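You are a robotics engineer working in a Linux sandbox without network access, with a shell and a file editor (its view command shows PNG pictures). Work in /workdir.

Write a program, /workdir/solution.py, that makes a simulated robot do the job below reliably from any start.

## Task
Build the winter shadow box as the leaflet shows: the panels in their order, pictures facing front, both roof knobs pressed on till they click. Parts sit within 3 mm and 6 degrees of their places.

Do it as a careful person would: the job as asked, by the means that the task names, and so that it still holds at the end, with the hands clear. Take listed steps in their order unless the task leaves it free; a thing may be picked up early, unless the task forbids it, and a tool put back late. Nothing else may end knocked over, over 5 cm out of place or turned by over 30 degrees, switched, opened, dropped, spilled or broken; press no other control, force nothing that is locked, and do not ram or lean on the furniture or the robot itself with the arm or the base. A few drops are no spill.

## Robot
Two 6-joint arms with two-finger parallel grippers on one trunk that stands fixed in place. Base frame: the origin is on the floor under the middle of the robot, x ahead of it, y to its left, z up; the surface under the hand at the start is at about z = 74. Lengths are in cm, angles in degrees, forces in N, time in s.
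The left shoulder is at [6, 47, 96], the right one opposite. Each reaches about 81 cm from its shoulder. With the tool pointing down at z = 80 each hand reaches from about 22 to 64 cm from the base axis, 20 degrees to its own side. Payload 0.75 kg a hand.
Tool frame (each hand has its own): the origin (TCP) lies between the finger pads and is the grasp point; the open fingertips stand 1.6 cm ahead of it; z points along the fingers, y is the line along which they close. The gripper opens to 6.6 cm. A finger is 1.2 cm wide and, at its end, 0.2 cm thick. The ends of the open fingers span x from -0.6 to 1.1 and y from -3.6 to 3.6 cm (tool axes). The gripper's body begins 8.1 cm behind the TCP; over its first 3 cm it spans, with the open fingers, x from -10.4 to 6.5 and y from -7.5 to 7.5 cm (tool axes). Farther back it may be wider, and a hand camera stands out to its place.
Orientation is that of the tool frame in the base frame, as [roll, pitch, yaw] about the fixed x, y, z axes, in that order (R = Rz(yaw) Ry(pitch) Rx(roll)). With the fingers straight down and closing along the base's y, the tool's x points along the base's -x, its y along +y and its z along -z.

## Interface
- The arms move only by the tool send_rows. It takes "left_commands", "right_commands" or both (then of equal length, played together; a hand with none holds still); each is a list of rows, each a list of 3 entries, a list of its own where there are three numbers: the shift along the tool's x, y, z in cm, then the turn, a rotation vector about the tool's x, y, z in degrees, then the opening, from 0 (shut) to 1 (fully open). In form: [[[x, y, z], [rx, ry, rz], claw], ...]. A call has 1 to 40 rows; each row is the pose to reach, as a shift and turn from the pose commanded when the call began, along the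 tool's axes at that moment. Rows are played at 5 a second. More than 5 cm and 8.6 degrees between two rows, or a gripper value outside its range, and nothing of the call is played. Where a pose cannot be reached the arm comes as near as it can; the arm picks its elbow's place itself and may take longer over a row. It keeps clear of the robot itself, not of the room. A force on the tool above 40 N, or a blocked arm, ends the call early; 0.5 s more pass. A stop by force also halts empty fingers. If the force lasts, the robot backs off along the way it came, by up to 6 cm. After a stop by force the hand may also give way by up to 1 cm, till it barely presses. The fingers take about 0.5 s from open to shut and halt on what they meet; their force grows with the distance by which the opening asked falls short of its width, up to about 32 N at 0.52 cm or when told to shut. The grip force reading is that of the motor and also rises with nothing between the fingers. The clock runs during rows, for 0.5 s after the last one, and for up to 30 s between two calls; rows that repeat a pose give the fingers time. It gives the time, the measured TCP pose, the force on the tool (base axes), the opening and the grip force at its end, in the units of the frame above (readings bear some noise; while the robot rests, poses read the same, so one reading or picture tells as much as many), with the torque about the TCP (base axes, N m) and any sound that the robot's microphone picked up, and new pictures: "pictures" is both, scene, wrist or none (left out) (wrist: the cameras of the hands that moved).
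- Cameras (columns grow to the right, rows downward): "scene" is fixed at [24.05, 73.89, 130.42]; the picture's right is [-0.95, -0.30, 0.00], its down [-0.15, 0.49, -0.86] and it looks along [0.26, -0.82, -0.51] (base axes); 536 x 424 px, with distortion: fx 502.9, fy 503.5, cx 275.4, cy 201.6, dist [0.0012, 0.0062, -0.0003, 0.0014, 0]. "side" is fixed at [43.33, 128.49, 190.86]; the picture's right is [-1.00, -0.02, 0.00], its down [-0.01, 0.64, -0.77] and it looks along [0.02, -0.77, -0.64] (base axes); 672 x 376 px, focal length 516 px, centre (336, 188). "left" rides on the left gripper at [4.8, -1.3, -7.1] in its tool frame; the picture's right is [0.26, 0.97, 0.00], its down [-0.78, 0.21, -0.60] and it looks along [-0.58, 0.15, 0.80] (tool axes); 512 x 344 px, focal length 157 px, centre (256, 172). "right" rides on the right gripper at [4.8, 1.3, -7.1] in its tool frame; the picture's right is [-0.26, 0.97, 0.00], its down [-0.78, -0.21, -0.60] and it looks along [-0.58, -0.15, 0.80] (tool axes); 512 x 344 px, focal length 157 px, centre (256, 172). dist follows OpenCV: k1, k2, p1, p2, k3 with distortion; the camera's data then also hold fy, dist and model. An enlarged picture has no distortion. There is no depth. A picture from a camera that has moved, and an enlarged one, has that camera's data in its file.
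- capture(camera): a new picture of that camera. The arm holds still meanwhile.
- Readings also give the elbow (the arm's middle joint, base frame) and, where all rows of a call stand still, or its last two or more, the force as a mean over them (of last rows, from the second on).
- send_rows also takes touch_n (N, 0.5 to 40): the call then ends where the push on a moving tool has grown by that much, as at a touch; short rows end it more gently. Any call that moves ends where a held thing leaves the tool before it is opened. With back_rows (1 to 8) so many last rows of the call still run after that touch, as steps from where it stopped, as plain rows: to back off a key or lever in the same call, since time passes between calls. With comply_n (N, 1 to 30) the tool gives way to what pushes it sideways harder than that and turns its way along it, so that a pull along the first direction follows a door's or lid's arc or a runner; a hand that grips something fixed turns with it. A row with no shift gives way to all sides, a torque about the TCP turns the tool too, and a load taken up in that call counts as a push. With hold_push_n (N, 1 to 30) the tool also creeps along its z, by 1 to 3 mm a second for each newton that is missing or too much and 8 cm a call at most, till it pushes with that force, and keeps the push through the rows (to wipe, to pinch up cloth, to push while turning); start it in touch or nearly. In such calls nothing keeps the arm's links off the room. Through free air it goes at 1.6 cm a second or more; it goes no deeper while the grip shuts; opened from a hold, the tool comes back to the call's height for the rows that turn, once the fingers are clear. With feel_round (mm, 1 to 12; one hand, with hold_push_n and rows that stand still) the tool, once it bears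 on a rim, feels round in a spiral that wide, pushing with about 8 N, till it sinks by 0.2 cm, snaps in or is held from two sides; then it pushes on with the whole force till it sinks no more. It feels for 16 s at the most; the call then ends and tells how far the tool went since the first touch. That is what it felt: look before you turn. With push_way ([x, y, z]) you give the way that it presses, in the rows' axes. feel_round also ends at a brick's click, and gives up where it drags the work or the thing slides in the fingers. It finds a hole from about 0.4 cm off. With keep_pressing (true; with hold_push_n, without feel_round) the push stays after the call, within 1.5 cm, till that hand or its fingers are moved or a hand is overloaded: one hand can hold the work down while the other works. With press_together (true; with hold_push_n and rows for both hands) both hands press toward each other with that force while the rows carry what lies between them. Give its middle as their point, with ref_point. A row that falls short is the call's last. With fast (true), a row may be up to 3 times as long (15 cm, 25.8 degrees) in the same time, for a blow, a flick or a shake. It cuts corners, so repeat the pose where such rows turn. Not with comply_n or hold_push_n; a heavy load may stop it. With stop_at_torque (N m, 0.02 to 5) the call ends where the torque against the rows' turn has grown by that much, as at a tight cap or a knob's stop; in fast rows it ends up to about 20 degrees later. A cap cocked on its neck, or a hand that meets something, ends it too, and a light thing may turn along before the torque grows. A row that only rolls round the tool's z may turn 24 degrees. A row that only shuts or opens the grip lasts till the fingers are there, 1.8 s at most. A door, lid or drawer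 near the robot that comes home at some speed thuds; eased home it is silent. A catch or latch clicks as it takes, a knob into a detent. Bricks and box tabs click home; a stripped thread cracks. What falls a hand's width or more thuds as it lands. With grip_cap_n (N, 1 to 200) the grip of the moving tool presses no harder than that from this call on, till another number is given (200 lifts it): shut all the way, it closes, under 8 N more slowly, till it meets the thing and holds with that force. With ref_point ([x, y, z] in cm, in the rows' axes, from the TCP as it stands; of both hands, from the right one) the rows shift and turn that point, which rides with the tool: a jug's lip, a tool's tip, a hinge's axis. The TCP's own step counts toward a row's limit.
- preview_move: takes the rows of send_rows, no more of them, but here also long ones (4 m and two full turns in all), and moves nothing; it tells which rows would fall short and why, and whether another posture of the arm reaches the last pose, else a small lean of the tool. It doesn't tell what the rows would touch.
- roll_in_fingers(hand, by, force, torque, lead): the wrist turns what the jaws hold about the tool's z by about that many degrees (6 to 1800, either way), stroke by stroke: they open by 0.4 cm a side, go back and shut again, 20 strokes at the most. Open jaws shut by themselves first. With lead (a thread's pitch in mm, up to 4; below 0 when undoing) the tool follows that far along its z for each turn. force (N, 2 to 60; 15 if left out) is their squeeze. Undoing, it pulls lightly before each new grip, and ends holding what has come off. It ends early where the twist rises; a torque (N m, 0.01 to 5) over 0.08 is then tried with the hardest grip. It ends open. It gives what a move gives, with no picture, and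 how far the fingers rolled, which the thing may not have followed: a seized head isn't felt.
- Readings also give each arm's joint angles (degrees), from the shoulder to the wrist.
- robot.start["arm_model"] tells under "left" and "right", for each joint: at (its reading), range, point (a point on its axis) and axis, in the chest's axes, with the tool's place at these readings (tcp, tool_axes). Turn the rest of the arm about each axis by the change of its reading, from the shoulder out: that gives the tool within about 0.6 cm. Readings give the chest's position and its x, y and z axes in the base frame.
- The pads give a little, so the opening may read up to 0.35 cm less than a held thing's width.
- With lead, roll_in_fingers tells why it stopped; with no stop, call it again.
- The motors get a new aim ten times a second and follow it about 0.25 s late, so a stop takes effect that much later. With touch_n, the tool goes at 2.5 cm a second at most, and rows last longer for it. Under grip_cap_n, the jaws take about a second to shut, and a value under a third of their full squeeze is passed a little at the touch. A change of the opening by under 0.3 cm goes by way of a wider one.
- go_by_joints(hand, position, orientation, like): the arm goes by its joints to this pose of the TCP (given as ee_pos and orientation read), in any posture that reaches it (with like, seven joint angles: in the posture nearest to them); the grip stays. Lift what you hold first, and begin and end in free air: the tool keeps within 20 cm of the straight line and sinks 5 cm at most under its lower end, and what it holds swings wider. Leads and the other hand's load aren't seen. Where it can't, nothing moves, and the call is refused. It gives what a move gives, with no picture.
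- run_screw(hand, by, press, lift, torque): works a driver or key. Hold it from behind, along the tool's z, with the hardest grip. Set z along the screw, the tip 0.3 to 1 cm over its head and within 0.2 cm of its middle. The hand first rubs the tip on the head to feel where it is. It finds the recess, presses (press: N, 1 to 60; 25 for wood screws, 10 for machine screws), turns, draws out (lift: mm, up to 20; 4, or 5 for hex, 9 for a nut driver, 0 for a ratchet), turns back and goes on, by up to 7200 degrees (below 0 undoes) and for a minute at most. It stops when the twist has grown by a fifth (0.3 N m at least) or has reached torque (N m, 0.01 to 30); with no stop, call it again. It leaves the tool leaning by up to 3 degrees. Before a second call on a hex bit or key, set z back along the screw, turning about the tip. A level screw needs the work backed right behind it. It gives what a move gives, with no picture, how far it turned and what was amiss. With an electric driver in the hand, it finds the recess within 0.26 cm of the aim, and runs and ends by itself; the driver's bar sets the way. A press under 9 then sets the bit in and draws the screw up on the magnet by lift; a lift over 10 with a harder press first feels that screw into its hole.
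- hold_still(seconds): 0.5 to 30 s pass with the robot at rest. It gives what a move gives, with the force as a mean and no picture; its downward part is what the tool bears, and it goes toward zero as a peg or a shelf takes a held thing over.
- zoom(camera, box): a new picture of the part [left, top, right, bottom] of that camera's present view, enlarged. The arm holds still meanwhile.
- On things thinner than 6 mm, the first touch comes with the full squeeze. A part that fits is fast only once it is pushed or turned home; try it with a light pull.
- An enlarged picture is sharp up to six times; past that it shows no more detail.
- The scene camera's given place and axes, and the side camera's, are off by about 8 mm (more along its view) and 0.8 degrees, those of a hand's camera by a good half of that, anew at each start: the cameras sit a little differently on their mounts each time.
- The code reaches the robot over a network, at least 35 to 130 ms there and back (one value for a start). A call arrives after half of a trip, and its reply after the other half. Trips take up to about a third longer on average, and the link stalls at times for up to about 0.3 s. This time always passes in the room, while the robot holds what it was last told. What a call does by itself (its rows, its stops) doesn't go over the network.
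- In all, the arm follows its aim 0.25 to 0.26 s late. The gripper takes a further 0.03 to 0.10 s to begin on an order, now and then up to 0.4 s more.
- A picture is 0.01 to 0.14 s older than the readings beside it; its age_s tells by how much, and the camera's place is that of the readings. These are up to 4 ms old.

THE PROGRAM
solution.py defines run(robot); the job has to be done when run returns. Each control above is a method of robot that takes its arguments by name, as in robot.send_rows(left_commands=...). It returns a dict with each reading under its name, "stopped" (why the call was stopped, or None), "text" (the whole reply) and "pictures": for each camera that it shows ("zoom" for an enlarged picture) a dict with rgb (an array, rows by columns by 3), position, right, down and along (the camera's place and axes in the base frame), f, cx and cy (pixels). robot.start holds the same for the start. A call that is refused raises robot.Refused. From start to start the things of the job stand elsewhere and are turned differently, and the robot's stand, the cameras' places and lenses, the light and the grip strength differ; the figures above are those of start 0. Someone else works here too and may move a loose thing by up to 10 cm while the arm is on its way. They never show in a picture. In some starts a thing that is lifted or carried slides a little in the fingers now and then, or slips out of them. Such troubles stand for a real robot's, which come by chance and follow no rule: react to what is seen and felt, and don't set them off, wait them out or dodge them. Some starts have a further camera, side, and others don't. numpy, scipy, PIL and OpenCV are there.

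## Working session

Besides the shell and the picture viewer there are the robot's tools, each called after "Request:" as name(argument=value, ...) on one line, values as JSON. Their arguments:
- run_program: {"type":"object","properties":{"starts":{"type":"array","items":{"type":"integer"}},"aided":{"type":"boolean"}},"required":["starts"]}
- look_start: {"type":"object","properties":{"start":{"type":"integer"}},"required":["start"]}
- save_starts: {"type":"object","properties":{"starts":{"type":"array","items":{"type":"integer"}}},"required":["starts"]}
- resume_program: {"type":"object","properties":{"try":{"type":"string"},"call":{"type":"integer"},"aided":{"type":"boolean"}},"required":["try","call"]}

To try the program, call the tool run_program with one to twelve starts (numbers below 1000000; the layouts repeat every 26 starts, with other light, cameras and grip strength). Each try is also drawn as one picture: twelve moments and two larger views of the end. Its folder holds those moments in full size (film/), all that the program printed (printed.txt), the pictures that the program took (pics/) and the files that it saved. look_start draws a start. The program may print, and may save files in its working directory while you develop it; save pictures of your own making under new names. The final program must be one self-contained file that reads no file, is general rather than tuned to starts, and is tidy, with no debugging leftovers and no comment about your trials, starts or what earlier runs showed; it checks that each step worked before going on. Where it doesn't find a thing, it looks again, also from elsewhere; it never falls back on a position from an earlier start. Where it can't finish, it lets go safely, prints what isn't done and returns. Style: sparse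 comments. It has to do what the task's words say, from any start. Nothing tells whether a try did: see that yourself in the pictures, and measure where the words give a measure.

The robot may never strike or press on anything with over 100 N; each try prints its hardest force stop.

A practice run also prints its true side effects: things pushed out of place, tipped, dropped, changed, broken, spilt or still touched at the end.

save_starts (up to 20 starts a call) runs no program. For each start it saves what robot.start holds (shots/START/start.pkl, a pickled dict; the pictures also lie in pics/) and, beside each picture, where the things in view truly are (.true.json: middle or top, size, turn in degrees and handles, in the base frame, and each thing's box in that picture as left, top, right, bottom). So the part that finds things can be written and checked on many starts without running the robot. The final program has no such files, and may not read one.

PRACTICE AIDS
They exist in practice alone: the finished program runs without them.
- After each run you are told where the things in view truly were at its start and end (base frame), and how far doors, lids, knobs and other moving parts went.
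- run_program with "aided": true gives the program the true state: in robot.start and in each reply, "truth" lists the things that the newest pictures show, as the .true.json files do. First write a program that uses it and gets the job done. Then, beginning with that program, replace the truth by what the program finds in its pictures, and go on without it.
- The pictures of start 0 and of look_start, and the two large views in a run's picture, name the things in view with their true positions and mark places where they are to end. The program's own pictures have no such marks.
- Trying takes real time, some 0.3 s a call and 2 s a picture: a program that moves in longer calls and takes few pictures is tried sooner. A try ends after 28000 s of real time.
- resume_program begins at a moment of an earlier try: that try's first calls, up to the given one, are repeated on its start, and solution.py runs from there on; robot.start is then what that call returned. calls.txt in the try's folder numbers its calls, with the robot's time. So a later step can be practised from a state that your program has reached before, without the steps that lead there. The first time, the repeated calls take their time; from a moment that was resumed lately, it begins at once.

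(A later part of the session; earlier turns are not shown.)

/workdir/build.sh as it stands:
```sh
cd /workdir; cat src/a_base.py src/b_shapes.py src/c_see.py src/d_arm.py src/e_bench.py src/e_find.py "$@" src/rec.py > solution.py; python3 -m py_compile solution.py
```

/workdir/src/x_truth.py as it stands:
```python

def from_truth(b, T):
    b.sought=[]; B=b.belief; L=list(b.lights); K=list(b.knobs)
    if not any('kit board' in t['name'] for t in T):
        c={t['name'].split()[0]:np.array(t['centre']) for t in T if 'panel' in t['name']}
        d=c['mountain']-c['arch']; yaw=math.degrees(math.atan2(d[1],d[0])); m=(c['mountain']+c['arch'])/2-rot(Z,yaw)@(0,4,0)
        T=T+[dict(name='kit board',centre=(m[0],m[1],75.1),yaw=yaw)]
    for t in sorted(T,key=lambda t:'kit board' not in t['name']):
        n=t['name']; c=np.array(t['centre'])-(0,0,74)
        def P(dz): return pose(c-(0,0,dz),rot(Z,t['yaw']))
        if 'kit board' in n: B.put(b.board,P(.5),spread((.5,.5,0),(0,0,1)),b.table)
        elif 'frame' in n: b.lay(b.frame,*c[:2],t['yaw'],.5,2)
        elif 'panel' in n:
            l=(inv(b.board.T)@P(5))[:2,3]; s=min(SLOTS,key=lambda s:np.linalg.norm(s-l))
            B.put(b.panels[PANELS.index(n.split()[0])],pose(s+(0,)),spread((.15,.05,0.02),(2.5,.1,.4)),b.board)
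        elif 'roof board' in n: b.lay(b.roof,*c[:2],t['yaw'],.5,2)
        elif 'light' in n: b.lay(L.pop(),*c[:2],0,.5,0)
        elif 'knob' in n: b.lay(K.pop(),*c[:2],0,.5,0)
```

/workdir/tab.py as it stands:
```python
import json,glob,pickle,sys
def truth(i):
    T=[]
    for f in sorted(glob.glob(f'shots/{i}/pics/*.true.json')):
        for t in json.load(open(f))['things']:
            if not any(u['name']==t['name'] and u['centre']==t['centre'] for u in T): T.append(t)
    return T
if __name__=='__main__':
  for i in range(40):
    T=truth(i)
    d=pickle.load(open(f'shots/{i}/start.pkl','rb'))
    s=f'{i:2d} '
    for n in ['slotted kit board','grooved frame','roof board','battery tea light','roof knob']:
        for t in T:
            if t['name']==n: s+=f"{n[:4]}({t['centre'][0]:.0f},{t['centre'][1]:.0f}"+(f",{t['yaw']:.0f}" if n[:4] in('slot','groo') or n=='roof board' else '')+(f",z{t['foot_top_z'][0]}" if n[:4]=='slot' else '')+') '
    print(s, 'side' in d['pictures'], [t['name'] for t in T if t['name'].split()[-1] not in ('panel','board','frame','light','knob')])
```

```bash
cd /workdir && export OMP_NUM_THREADS=1; cat > dryall.sh <<'E'
seq 0 25 | xargs -P2 -I{} sh -c 'python3 fake.py {} TROUBLE > /tmp/dry{}.out 2>&1; echo {} $(grep -v -E "^cpu|is built" /tmp/dry{}.out | tail -6 | cut -c1-90) $(grep -o "choose [a-z ]* (.[a-z]*., np.float64([0-9.]*)" /tmp/dry{}/notes.txt | sed "s/.*(//; s/)//" | sort -n | tail -1)' | tr '\n' ';'
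E
sh dryall.sh; echo; ls runs | grep ^013 | xargs -P2 -I{} python3 tf.py {} 0,3,10,12,2,5,1,4,6,8,7,9,11,13 | sed 's/views \[.*\] cpu/cpu/'; grep -h "choose \(tower\|snow\)" /tmp/dry{5,14,15,23}/notes.txt | sed 's/.*array.*\]), \(-\?[0-9]*\), array/\1/'
```

```text
0 7.6;1 7.5;2 7.6;3 7.7;4 7.6;5 15.8;6 8.5;7 7.6;8 7.6;9 7.6;10 8.0;11 8.4;12 11.4;13 7.6;14 9.7;15 14.2;16 13.7;17 7.5;18 7.6;19 7.6;20 7.6;21 7.6;22 7.6;23 11.9;24 8.2;25 8.7;
013_start10 cpu 17 boar 0.3; fram 0.4; roof 0.5; sky  0.4; moun 0.3; towe 0.3; cott 0.3; fir  0.3; snow 0.5; arch 0.2; tea  0.3; tea  0.4; knob 0.5; knob 0.5
013_start11 cpu 23 boar 0.6; fram 0.7; roof 1.0; sky  0.6; moun 0.7; towe 0.7; cott 0.7; fir  0.5; snow 0.8; arch 0.6; tea  0.5; tea  0.4; knob 0.6; knob 0.7
013_start15 cpu 17 fram 0.6; roof 1.2; sky  0.7; moun 1.1; towe 0.9; cott 1.0; fir  0.5; snow 1.1; arch 0.8; tea  0.6; tea  1.0; knob 1.0; knob 0.9
013_start23 cpu 42 boar 0.7; fram 0.5; roof 0.9; sky  0.6; moun 0.9; towe 0.7; cott 0.8; fir  0.5; snow 0.9; arch 0.7; tea  0.5; tea  0.7; knob 0.8; knob 0.8
013_start24 cpu 41 boar 0.6; fram 0.4; roof 1.0; sky  0.5; moun 0.8; towe 0.8; cott 0.7; fir  0.5; snow 0.9; arch 0.7; tea  0.4; tea  0.8; knob 0.7; knob 0.6
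013_start42 cpu 17 boar 0.4; fram 0.6; roof 1.5; sky  0.6; moun 1.0; towe 0.8; cott 0.9; fir  0.4; snow 1.0; arch 0.4; tea  1.2; tea  1.4; knob 1.3; knob 1.0
013_start5 cpu 18 boar 2.2; fram 2.0; roof 3.9; sky  1.4; moun 3.0; towe 1.9; cott 2.9; fir  1.3; snow 3.0; arch 1.9; tea  0.5; tea  2.3; knob 3.0; knob 3.3
013_start8 cpu 41 boar 0.3; fram 0.3; roof 0.3; sky  0.4; moun 0.2; towe 0.5; cott 0.2; fir  0.5; snow 0.2; arch 0.4; tea  0.4; tea  0.5; knob 0.1; knob 0.2
28([ -24.,  -15.,   33.,  -56.,   38., -106.]))
-16([ -6., -24.,  46.,  49.,  68.,  82.]))
24([-21., -18.,  39., -60.,  42., -97.]))
-16([ -3., -23.,  43.,  48.,  67.,  85.]))
36([ -17.,  -15.,   33.,  -55.,   37., -108.]))
-32([  3., -20.,  40.,  54.,  50.,  97.]))
32([-14., -18.,  39., -60.,  40., -99.]))
-32([  6., -18.,  36.,  53.,  51.,  99.]))
```

```bash
cd /workdir
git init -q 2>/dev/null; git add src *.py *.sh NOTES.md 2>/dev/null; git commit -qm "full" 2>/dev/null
```

```text
(no output)
```

Request:
run_program(starts=[3,5,8,11,15,16,21,52], aided=true)

```text
start 3: the program ran to its end; ended at 431 s after 215 calls; force stops 0; side effects: none; picture: runs/014_start3/film.png
truly, at the start (base frame, cm): grooved frame middle [56.8, -1.2, 81.3], turned -91.0 degrees; arch panel middle [59.7, 15.9, 79.6], turned -91.0 degrees; snowman panel middle [65.8, -18.6, 79.6], turned -91.0 degrees; fir panel middle [45.5, 16.1, 79.6], turned -91.0 degrees; cottage panel middle [52.0, -18.4, 79.6], turned -91.0 degrees; tower panel middle [66.5, 15.8, 79.6], turned -91.0 degrees; mountain panel middle [59.0, -18.5, 79.6], turned -91.0 degrees; sky panel middle [52.3, 16.0, 79.6], turned -91.0 degrees; roof board middle [61.9, -40.1, 75.7], turned -120.0 degrees; battery tea light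 middle [41.2, 35.6, 76.4], turned -139.0 degrees; battery tea light middle [53.1, 34.5, 76.4], turned -172.0 degrees; roof knob middle [44.5, -20.1, 75.6], turned 89.0 degrees; roof knob middle [43.5, -29.8, 75.6], turned 133.0 degrees; slotted kit board middle [55.2, -1.2, 75.1], turned -91.0 degrees
truly, at the end (base frame, cm): grooved frame middle [29.2, 0.4, 80.7], turned -86.0 degrees; arch panel middle [59.8, 15.9, 79.6], turned -91.0 degrees; snowman panel middle [65.8, -18.6, 79.6], turned -91.0 degrees; fir panel middle [45.5, 16.1, 79.6], turned -91.0 degrees; cottage panel middle [52.0, -18.4, 79.6], turned -91.0 degrees; tower panel middle [66.5, 15.8, 79.6], turned -91.0 degrees; mountain panel middle [59.0, -18.5, 79.6], turned -91.0 degrees; sky panel middle [52.3, 16.0, 79.6], turned -91.0 degrees; roof board middle [61.9, -40.1, 75.7], turned -120.0 degrees; battery tea light middle [41.3, 35.6, 76.4], turned -139.0 degrees; battery tea light middle [35.3, 5.0, 77.6], turned 30.0 degrees; roof knob middle [44.5, -20.1, 75.6], turned 89.0 degrees; roof knob middle [43.5, -29.8, 75.6], turned 133.0 degrees
Stopped: the tea light cannot be reached. Not done: tea light 1, tea light 2, sky panel, mountain panel, tower panel, cottage panel, fir panel, snowman panel, arch panel, roof, knob 1, knob 2.
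cpu 53 wall 629

start 5: the program ran to its end; ended at 365 s after 147 calls; force stops 0; side effects: none; picture: runs/014_start5/film.png
truly, at the start (base frame, cm): grooved frame middle [49.8, -15.0, 81.3], turned 89.0 degrees; arch panel middle [59.8, 1.8, 79.6], turned -91.0 degrees; snowman panel middle [65.9, -32.7, 79.6], turned -91.0 degrees; fir panel middle [45.5, 2.0, 79.6], turned -91.0 degrees; cottage panel middle [52.1, -32.5, 79.6], turned -91.0 degrees; tower panel middle [66.5, 1.7, 79.6], turned -91.0 degrees; mountain panel middle [59.1, -32.6, 79.6], turned -91.0 degrees; sky panel middle [52.4, 1.9, 79.6], turned -91.0 degrees; roof board middle [55.9, -56.1, 75.6], turned 139.0 degrees; battery tea light middle [40.8, 17.8, 76.4], turned -60.0 degrees; battery tea light middle [68.6, -8.4, 76.4], turned 16.0 degrees; roof knob middle [45.8, -35.7, 75.6], turned -2.0 degrees; roof knob middle [43.7, -43.0, 75.6], turned 57.0 degrees; slotted kit board middle [55.3, -15.4, 75.1], turned -91.0 degrees
truly, at the end (base frame, cm): grooved frame middle [49.8, -15.0, 81.3], turned 89.0 degrees; arch panel middle [59.8, 1.8, 79.6], turned -91.0 degrees; snowman panel middle [65.9, -32.7, 79.6], turned -91.0 degrees; fir panel middle [45.5, 2.0, 79.6], turned -91.0 degrees; cottage panel middle [52.1, -32.5, 79.6], turned -91.0 degrees; tower panel middle [66.5, 1.7, 79.6], turned -91.0 degrees; mountain panel middle [59.1, -32.6, 79.6], turned -91.0 degrees; sky panel middle [52.4, 1.9, 79.6], turned -91.0 degrees; roof board middle [55.9, -56.1, 75.6], turned 139.0 degrees; battery tea light middle [40.8, 17.8, 76.4], turned -60.0 degrees; battery tea light middle [68.6, -8.4, 76.4], turned 16.0 degrees; roof knob middle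 [45.8, -35.7, 75.6], turned -2.0 degrees; roof knob middle [43.7, -43.0, 75.6], turned 57.0 degrees; slotted kit board middle [55.3, -15.4, 75.1], turned -91.0 degrees
Stopped: the right arm cannot reach. Not done: finding the parts, room for the frame, the frame's place, tea light 1, tea light 2, sky panel, mountain panel, tower panel, cottage panel, fir panel, snowman panel, arch panel, roof, knob 1, knob 2.
cpu 116 wall 527

start 8: the program ran to its end; ended at 231 s after 107 calls; force stops 0; side effects: none; picture: runs/014_start8/film.png
truly, at the start (base frame, cm): grooved frame middle [38.4, -6.5, 81.1], turned 47.0 degrees; arch panel middle [59.7, 15.2, 79.6], turned -90.0 degrees; snowman panel middle [66.3, -19.2, 79.6], turned -90.0 degrees; fir panel middle [45.5, 15.2, 79.6], turned -90.0 degrees; cottage panel middle [52.5, -19.2, 79.6], turned -90.0 degrees; tower panel middle [66.5, 15.2, 79.6], turned -90.0 degrees; mountain panel middle [59.5, -19.2, 79.6], turned -90.0 degrees; sky panel middle [52.3, 15.2, 79.6], turned -90.0 degrees; roof board middle [66.4, -42.3, 75.7], turned -64.0 degrees; battery tea light middle [44.5, 26.7, 76.4], turned -169.0 degrees; battery tea light middle [66.2, 30.5, 76.4], turned -175.0 degrees; roof knob middle [45.0, -21.0, 75.6], turned 90.0 degrees; roof knob middle [45.0, -29.0, 75.6], turned 90.0 degrees; slotted kit board middle [55.5, -2.0, 75.1], turned -90.0 degrees
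truly, at the end (base frame, cm): grooved frame middle [24.9, 0.0, 80.7], turned 89.0 degrees; arch panel middle [59.7, 15.2, 79.6], turned -90.0 degrees; snowman panel middle [66.3, -19.2, 79.6], turned -90.0 degrees; fir panel middle [45.5, 15.2, 79.6], turned -90.0 degrees; cottage panel middle [52.5, -19.2, 79.6], turned -90.0 degrees; tower panel middle [66.5, 15.2, 79.6], turned -90.0 degrees; mountain panel middle [59.5, -19.2, 79.6], turned -90.0 degrees; sky panel middle [52.3, 15.2, 79.6], turned -90.0 degrees; roof board middle [66.4, -42.3, 75.7], turned -64.0 degrees; battery tea light middle [36.4, 4.0, 75.8], turned 129.0 degrees; battery tea light middle [66.2, 30.5, 76.4], turned -175.0 degrees; roof knob middle [45.0, -21.0, 75.6], turned 90.0 degrees; roof knob middle [45.0, -29.0, 75.6], turned 90.0 degrees
Stopped: the tea light cannot be reached. Not done: tea light 1, tea light 2, sky panel, mountain panel, tower panel, cottage panel, fir panel, snowman panel, arch panel, roof, knob 1, knob 2.
cpu 51 wall 376

start 11: the program ran to its end; ended at 829 s after 465 calls; force stops 5, the hardest at 40 N; side effects: none; picture: runs/014_start11/film.png
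truly, at the start (base frame, cm): grooved frame middle [61.9, -7.2, 81.3], turned -84.0 degrees; arch panel middle [59.7, 10.2, 79.6], turned -90.0 degrees; snowman panel middle [66.3, -24.2, 79.6], turned -90.0 degrees; fir panel middle [45.5, 10.2, 79.6], turned -90.0 degrees; cottage panel middle [52.5, -24.2, 79.6], turned -90.0 degrees; tower panel middle [66.5, 10.2, 79.6], turned -90.0 degrees; mountain panel middle [59.5, -24.2, 79.6], turned -90.0 degrees; sky panel middle [52.3, 10.2, 79.6], turned -90.0 degrees; roof board middle [68.7, -45.4, 75.7], turned 85.0 degrees; battery tea light middle [41.2, -4.5, 76.4], turned -89.0 degrees; battery tea light middle [30.0, 4.7, 75.8], turned -38.0 degrees; roof knob middle [44.9, -27.1, 75.6], turned 86.0 degrees; roof knob middle [45.0, -34.0, 75.6], turned 90.0 degrees; slotted kit board middle [55.5, -7.0, 75.1], turned -90.0 degrees
truly, at the end (base frame, cm): grooved frame middle [27.8, -2.4, 80.7], turned -102.0 degrees; arch panel middle [59.8, 10.2, 79.6], turned -90.0 degrees; snowman panel middle [66.3, -24.2, 79.6], turned -90.0 degrees; fir panel middle [45.5, 10.2, 79.6], turned -90.0 degrees; cottage panel middle [52.5, -24.2, 79.6], turned -90.0 degrees; tower panel middle [66.5, 10.2, 79.6], turned -90.0 degrees; mountain panel middle [59.5, -24.2, 79.6], turned -90.0 degrees; sky panel middle [52.3, 10.2, 79.6], turned -90.0 degrees; roof board middle [68.7, -45.4, 75.7], turned 85.0 degrees; battery tea light middle [31.1, -23.4, 75.8], turned -45.0 degrees; battery tea light middle [31.0, 24.2, 75.8], turned 97.0 degrees; roof knob middle [44.9, -27.1, 75.6], turned 86.0 degrees; roof knob middle [45.0, -34.0, 75.6], turned 90.0 degrees
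Stopped: the tea light does not go down into its place. Not done: tea light 1, tea light 2, sky panel, mountain panel, tower panel, cottage panel, fir panel, snowman panel, arch panel, roof, knob 1, knob 2.
cpu 93 wall 1194

start 15: the program ran to its end; ended at 2020 s after 1064 calls; force stops 0; side effects: none; picture: runs/014_start15/film.png
truly, at the start (base frame, cm): grooved frame middle [44.0, -11.1, 81.1], turned -81.0 degrees; arch panel middle [64.7, 10.2, 79.6], turned -90.0 degrees; snowman panel middle [71.3, -24.2, 79.6], turned -90.0 degrees; fir panel middle [50.5, 10.2, 79.6], turned -90.0 degrees; cottage panel middle [57.5, -24.2, 79.6], turned -90.0 degrees; tower panel middle [71.5, 10.2, 79.6], turned -90.0 degrees; mountain panel middle [64.5, -24.2, 79.6], turned -90.0 degrees; sky panel middle [57.3, 10.2, 79.6], turned -90.0 degrees; roof board middle [58.3, -44.8, 75.7], turned 16.0 degrees; battery tea light middle [51.9, 20.6, 76.4], turned 19.0 degrees; battery tea light middle [63.2, 37.3, 75.8], turned -76.0 degrees; roof knob middle [50.4, -27.8, 75.6], turned -107.0 degrees; roof knob middle [49.9, -32.4, 75.6], turned 135.0 degrees; folded blue t-shirt middle [64.7, 70.1, 77.1], turned -89.0 degrees; folded blue t-shirt middle [65.7, 70.5, 75.0], turned -91.0 degrees
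truly, at the end (base frame, cm): grooved frame middle [31.4, 0.0, 80.7], turned -90.0 degrees; arch panel middle [23.4, -0.1, 80.8], turned -89.0 degrees; snowman panel middle [25.3, -0.1, 80.8], turned -89.0 degrees; fir panel middle [27.1, -0.1, 80.8], turned -90.0 degrees; cottage panel middle [28.9, 0.0, 80.8], turned -89.0 degrees; tower panel middle [30.6, -0.1, 80.8], turned -90.0 degrees; mountain panel middle [32.5, 0.0, 80.8], turned -89.0 degrees; sky panel middle [34.3, -0.1, 80.8], turned -90.0 degrees; roof board middle [28.9, -0.1, 87.0], turned 90.0 degrees; battery tea light middle [37.9, 4.0, 77.6], turned 156.0 degrees; battery tea light middle [38.0, -4.0, 77.6], turned -137.0 degrees; roof knob middle [29.5, -4.9, 87.3], turned 156.0 degrees; roof knob middle [28.8, 7.1, 87.4], turned 17.0 degrees
Stopped: the knob is not to be found. Not done: knob 2.
cpu 282 wall 2920

start 16: the program ran to its end; ended at 1237 s after 682 calls; force stops 0; side effects: none; picture: runs/014_start16/film.png
truly, at the start (base frame, cm): grooved frame middle [45.3, -11.4, 81.1], turned 99.0 degrees; arch panel middle [64.7, 10.2, 79.6], turned -90.0 degrees; snowman panel middle [71.3, -24.2, 79.6], turned -90.0 degrees; fir panel middle [50.5, 10.2, 79.6], turned -90.0 degrees; cottage panel middle [57.5, -24.2, 79.6], turned -90.0 degrees; tower panel middle [71.5, 10.2, 79.6], turned -90.0 degrees; mountain panel middle [64.5, -24.2, 79.6], turned -90.0 degrees; sky panel middle [57.3, 10.2, 79.6], turned -90.0 degrees; roof board middle [64.8, -44.8, 75.7], turned -80.0 degrees; battery tea light middle [55.2, 34.0, 75.8], turned 120.0 degrees; battery tea light middle [47.9, 32.6, 76.2], turned -122.0 degrees; roof knob middle [50.0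, -26.0, 75.6], turned 90.0 degrees; roof knob middle [50.0, -34.0, 75.6], turned 90.0 degrees; folded blue t-shirt middle [64.7, 70.0, 77.1], turned -89.0 degrees; folded blue t-shirt middle [65.7, 70.4, 75.0], turned -91.0 degrees; slotted kit board middle [60.5, -7.0, 75.1], turned -90.0 degrees
truly, at the end (base frame, cm): grooved frame middle [30.0, 1.6, 80.7], turned -79.0 degrees; arch panel middle [64.3, 10.0, 79.6], turned -91.0 degrees; snowman panel middle [23.9, 0.4, 80.8], turned -79.0 degrees; fir panel middle [25.7, 0.7, 80.8], turned -79.0 degrees; cottage panel middle [27.5, 1.1, 80.8], turned -79.0 degrees; tower panel middle [29.3, 1.4, 80.8], turned -79.0 degrees; mountain panel middle [31.0, 1.7, 80.8], turned -79.0 degrees; sky panel middle [32.8, 2.0, 80.8], turned -79.0 degrees; roof board middle [63.6, -44.9, 75.7], turned -81.0 degrees; battery tea light middle [37.1, -1.1, 77.6], turned -35.0 degrees; battery tea light middle [35.6, 6.6, 77.6], turned -153.0 degrees; roof knob middle [49.0, -25.9, 75.6], turned 89.0 degrees; roof knob middle [48.9, -33.9, 75.6], turned 89.0 degrees
Stopped: the arch panel cannot be reached. Not done: arch panel, roof, knob 1, knob 2.
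cpu 154 wall 1849

start 21: the program ran to its end; ended at 856 s after 461 calls; force stops 2, the hardest at 40 N; side effects: none; picture: runs/014_start21/film.png
truly, at the start (base frame, cm): grooved frame middle [57.1, -2.0, 81.3], turned -90.0 degrees; arch panel middle [59.7, 15.2, 79.6], turned -90.0 degrees; snowman panel middle [66.3, -19.2, 79.6], turned -90.0 degrees; fir panel middle [45.5, 15.2, 79.6], turned -90.0 degrees; cottage panel middle [52.5, -19.2, 79.6], turned -90.0 degrees; tower panel middle [66.5, 15.2, 79.6], turned -90.0 degrees; mountain panel middle [59.5, -19.2, 79.6], turned -90.0 degrees; sky panel middle [52.3, 15.2, 79.6], turned -90.0 degrees; roof board middle [58.6, -38.2, 75.7], turned -103.0 degrees; battery tea light middle [35.5, -2.9, 75.8], turned 141.0 degrees; battery tea light middle [34.7, 5.3, 75.8], turned 14.0 degrees; roof knob middle [45.0, -21.0, 75.6], turned 90.0 degrees; roof knob middle [45.0, -29.0, 75.6], turned 90.0 degrees; slotted kit board middle [55.5, -2.0, 75.1], turned -90.0 degrees
truly, at the end (base frame, cm): grooved frame middle [30.3, -0.3, 80.7], turned -91.0 degrees; arch panel middle [59.8, 15.2, 79.6], turned -90.0 degrees; snowman panel middle [66.3, -19.2, 79.6], turned -90.0 degrees; fir panel middle [45.5, 15.2, 79.6], turned -90.0 degrees; cottage panel middle [52.5, -19.2, 79.6], turned -90.0 degrees; tower panel middle [66.5, 15.2, 79.6], turned -90.0 degrees; mountain panel middle [59.5, -19.2, 79.6], turned -90.0 degrees; sky panel middle [52.3, 15.2, 79.6], turned -90.0 degrees; roof board middle [58.6, -38.2, 75.7], turned -103.0 degrees; battery tea light middle [32.1, -23.7, 75.8], turned 1.0 degrees; battery tea light middle [31.5, 23.7, 75.8], turned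 148.0 degrees; roof knob middle [45.0, -21.0, 75.6], turned 90.0 degrees; roof knob middle [45.0, -29.0, 75.6], turned 90.0 degrees
Stopped: the tea light does not go down into its place. Not done: tea light 1, tea light 2, sky panel, mountain panel, tower panel, cottage panel, fir panel, snowman panel, arch panel, roof, knob 1, knob 2.
cpu 91 wall 1208

start 52: the program ran to its end; ended at 915 s after 450 calls; force stops 1, the hardest at 40 N; side effects: none; picture: runs/014_start52/film.png
truly, at the start (base frame, cm): grooved frame middle [57.1, -2.0, 81.3], turned -90.0 degrees; arch panel middle [59.7, 15.2, 79.6], turned -90.0 degrees; snowman panel middle [66.3, -19.2, 79.6], turned -90.0 degrees; fir panel middle [45.5, 15.2, 79.6], turned -90.0 degrees; cottage panel middle [52.5, -19.2, 79.6], turned -90.0 degrees; tower panel middle [66.5, 15.2, 79.6], turned -90.0 degrees; mountain panel middle [59.5, -19.2, 79.6], turned -90.0 degrees; sky panel middle [52.3, 15.2, 79.6], turned -90.0 degrees; roof board middle [51.7, -40.0, 75.7], turned 83.0 degrees; battery tea light middle [53.2, 33.1, 76.4], turned -91.0 degrees; battery tea light middle [29.7, 26.4, 75.8], turned -100.0 degrees; roof knob middle [45.0, -21.0, 75.6], turned 90.0 degrees; roof knob middle [45.0, -29.0, 75.6], turned 90.0 degrees; slotted kit board middle [55.5, -2.0, 75.1], turned -90.0 degrees
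truly, at the end (base frame, cm): grooved frame middle [29.0, 1.4, 80.7], turned -84.0 degrees; arch panel middle [59.7, 15.2, 79.6], turned -90.0 degrees; snowman panel middle [66.3, -19.2, 79.6], turned -90.0 degrees; fir panel middle [45.5, 15.2, 79.6], turned -90.0 degrees; cottage panel middle [52.5, -19.2, 79.6], turned -90.0 degrees; tower panel middle [66.5, 15.2, 79.6], turned -90.0 degrees; mountain panel middle [59.5, -19.2, 79.6], turned -90.0 degrees; sky panel middle [52.3, 15.2, 79.6], turned -90.0 degrees; roof board middle [51.7, -40.0, 75.7], turned 83.0 degrees; battery tea light middle [35.1, 6.1, 77.6], turned 66.0 degrees; battery tea light middle [29.7, 26.4, 75.8], turned -100.0 degrees; roof knob middle [45.0, -21.0, 75.6], turned 90.0 degrees; roof knob middle [45.0, -29.0, 75.6], turned 90.0 degrees
Stopped: the tea light does not go down into its place. Not done: tea light 1, tea light 2, sky panel, mountain panel, tower panel, cottage panel, fir panel, snowman panel, arch panel, roof, knob 1, knob 2.
cpu 94 wall 1361
```

```bash
cd /workdir && ls && wc -l src/*.py
```

```text
__pycache__
build.sh
dev.py
dryall.sh
fake.py
geo.py
mont.py
nn.sh
pics
rd.py
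replay.py
runs
shots
solution.py
src
start0
t1.py
t10.py
t11.py
t12.py
t13.py
t14.py
t15.py
t16.py
t17.py
t18.py
t2.py
t3.py
t4.py
t5.py
t6.py
t7.py
t8.py
t9.py
tab.py
tf.py
v
   72 src/a_base.py
  218 src/b_shapes.py
  347 src/c_see.py
  214 src/d_arm.py
  179 src/e_bench.py
  162 src/e_find.py
  623 src/f_job.py
   66 src/rec.py
   40 src/x_exp2.py
   27 src/x_explore.py
   11 src/x_survey.py
   18 src/x_truth.py
 1977 total
```

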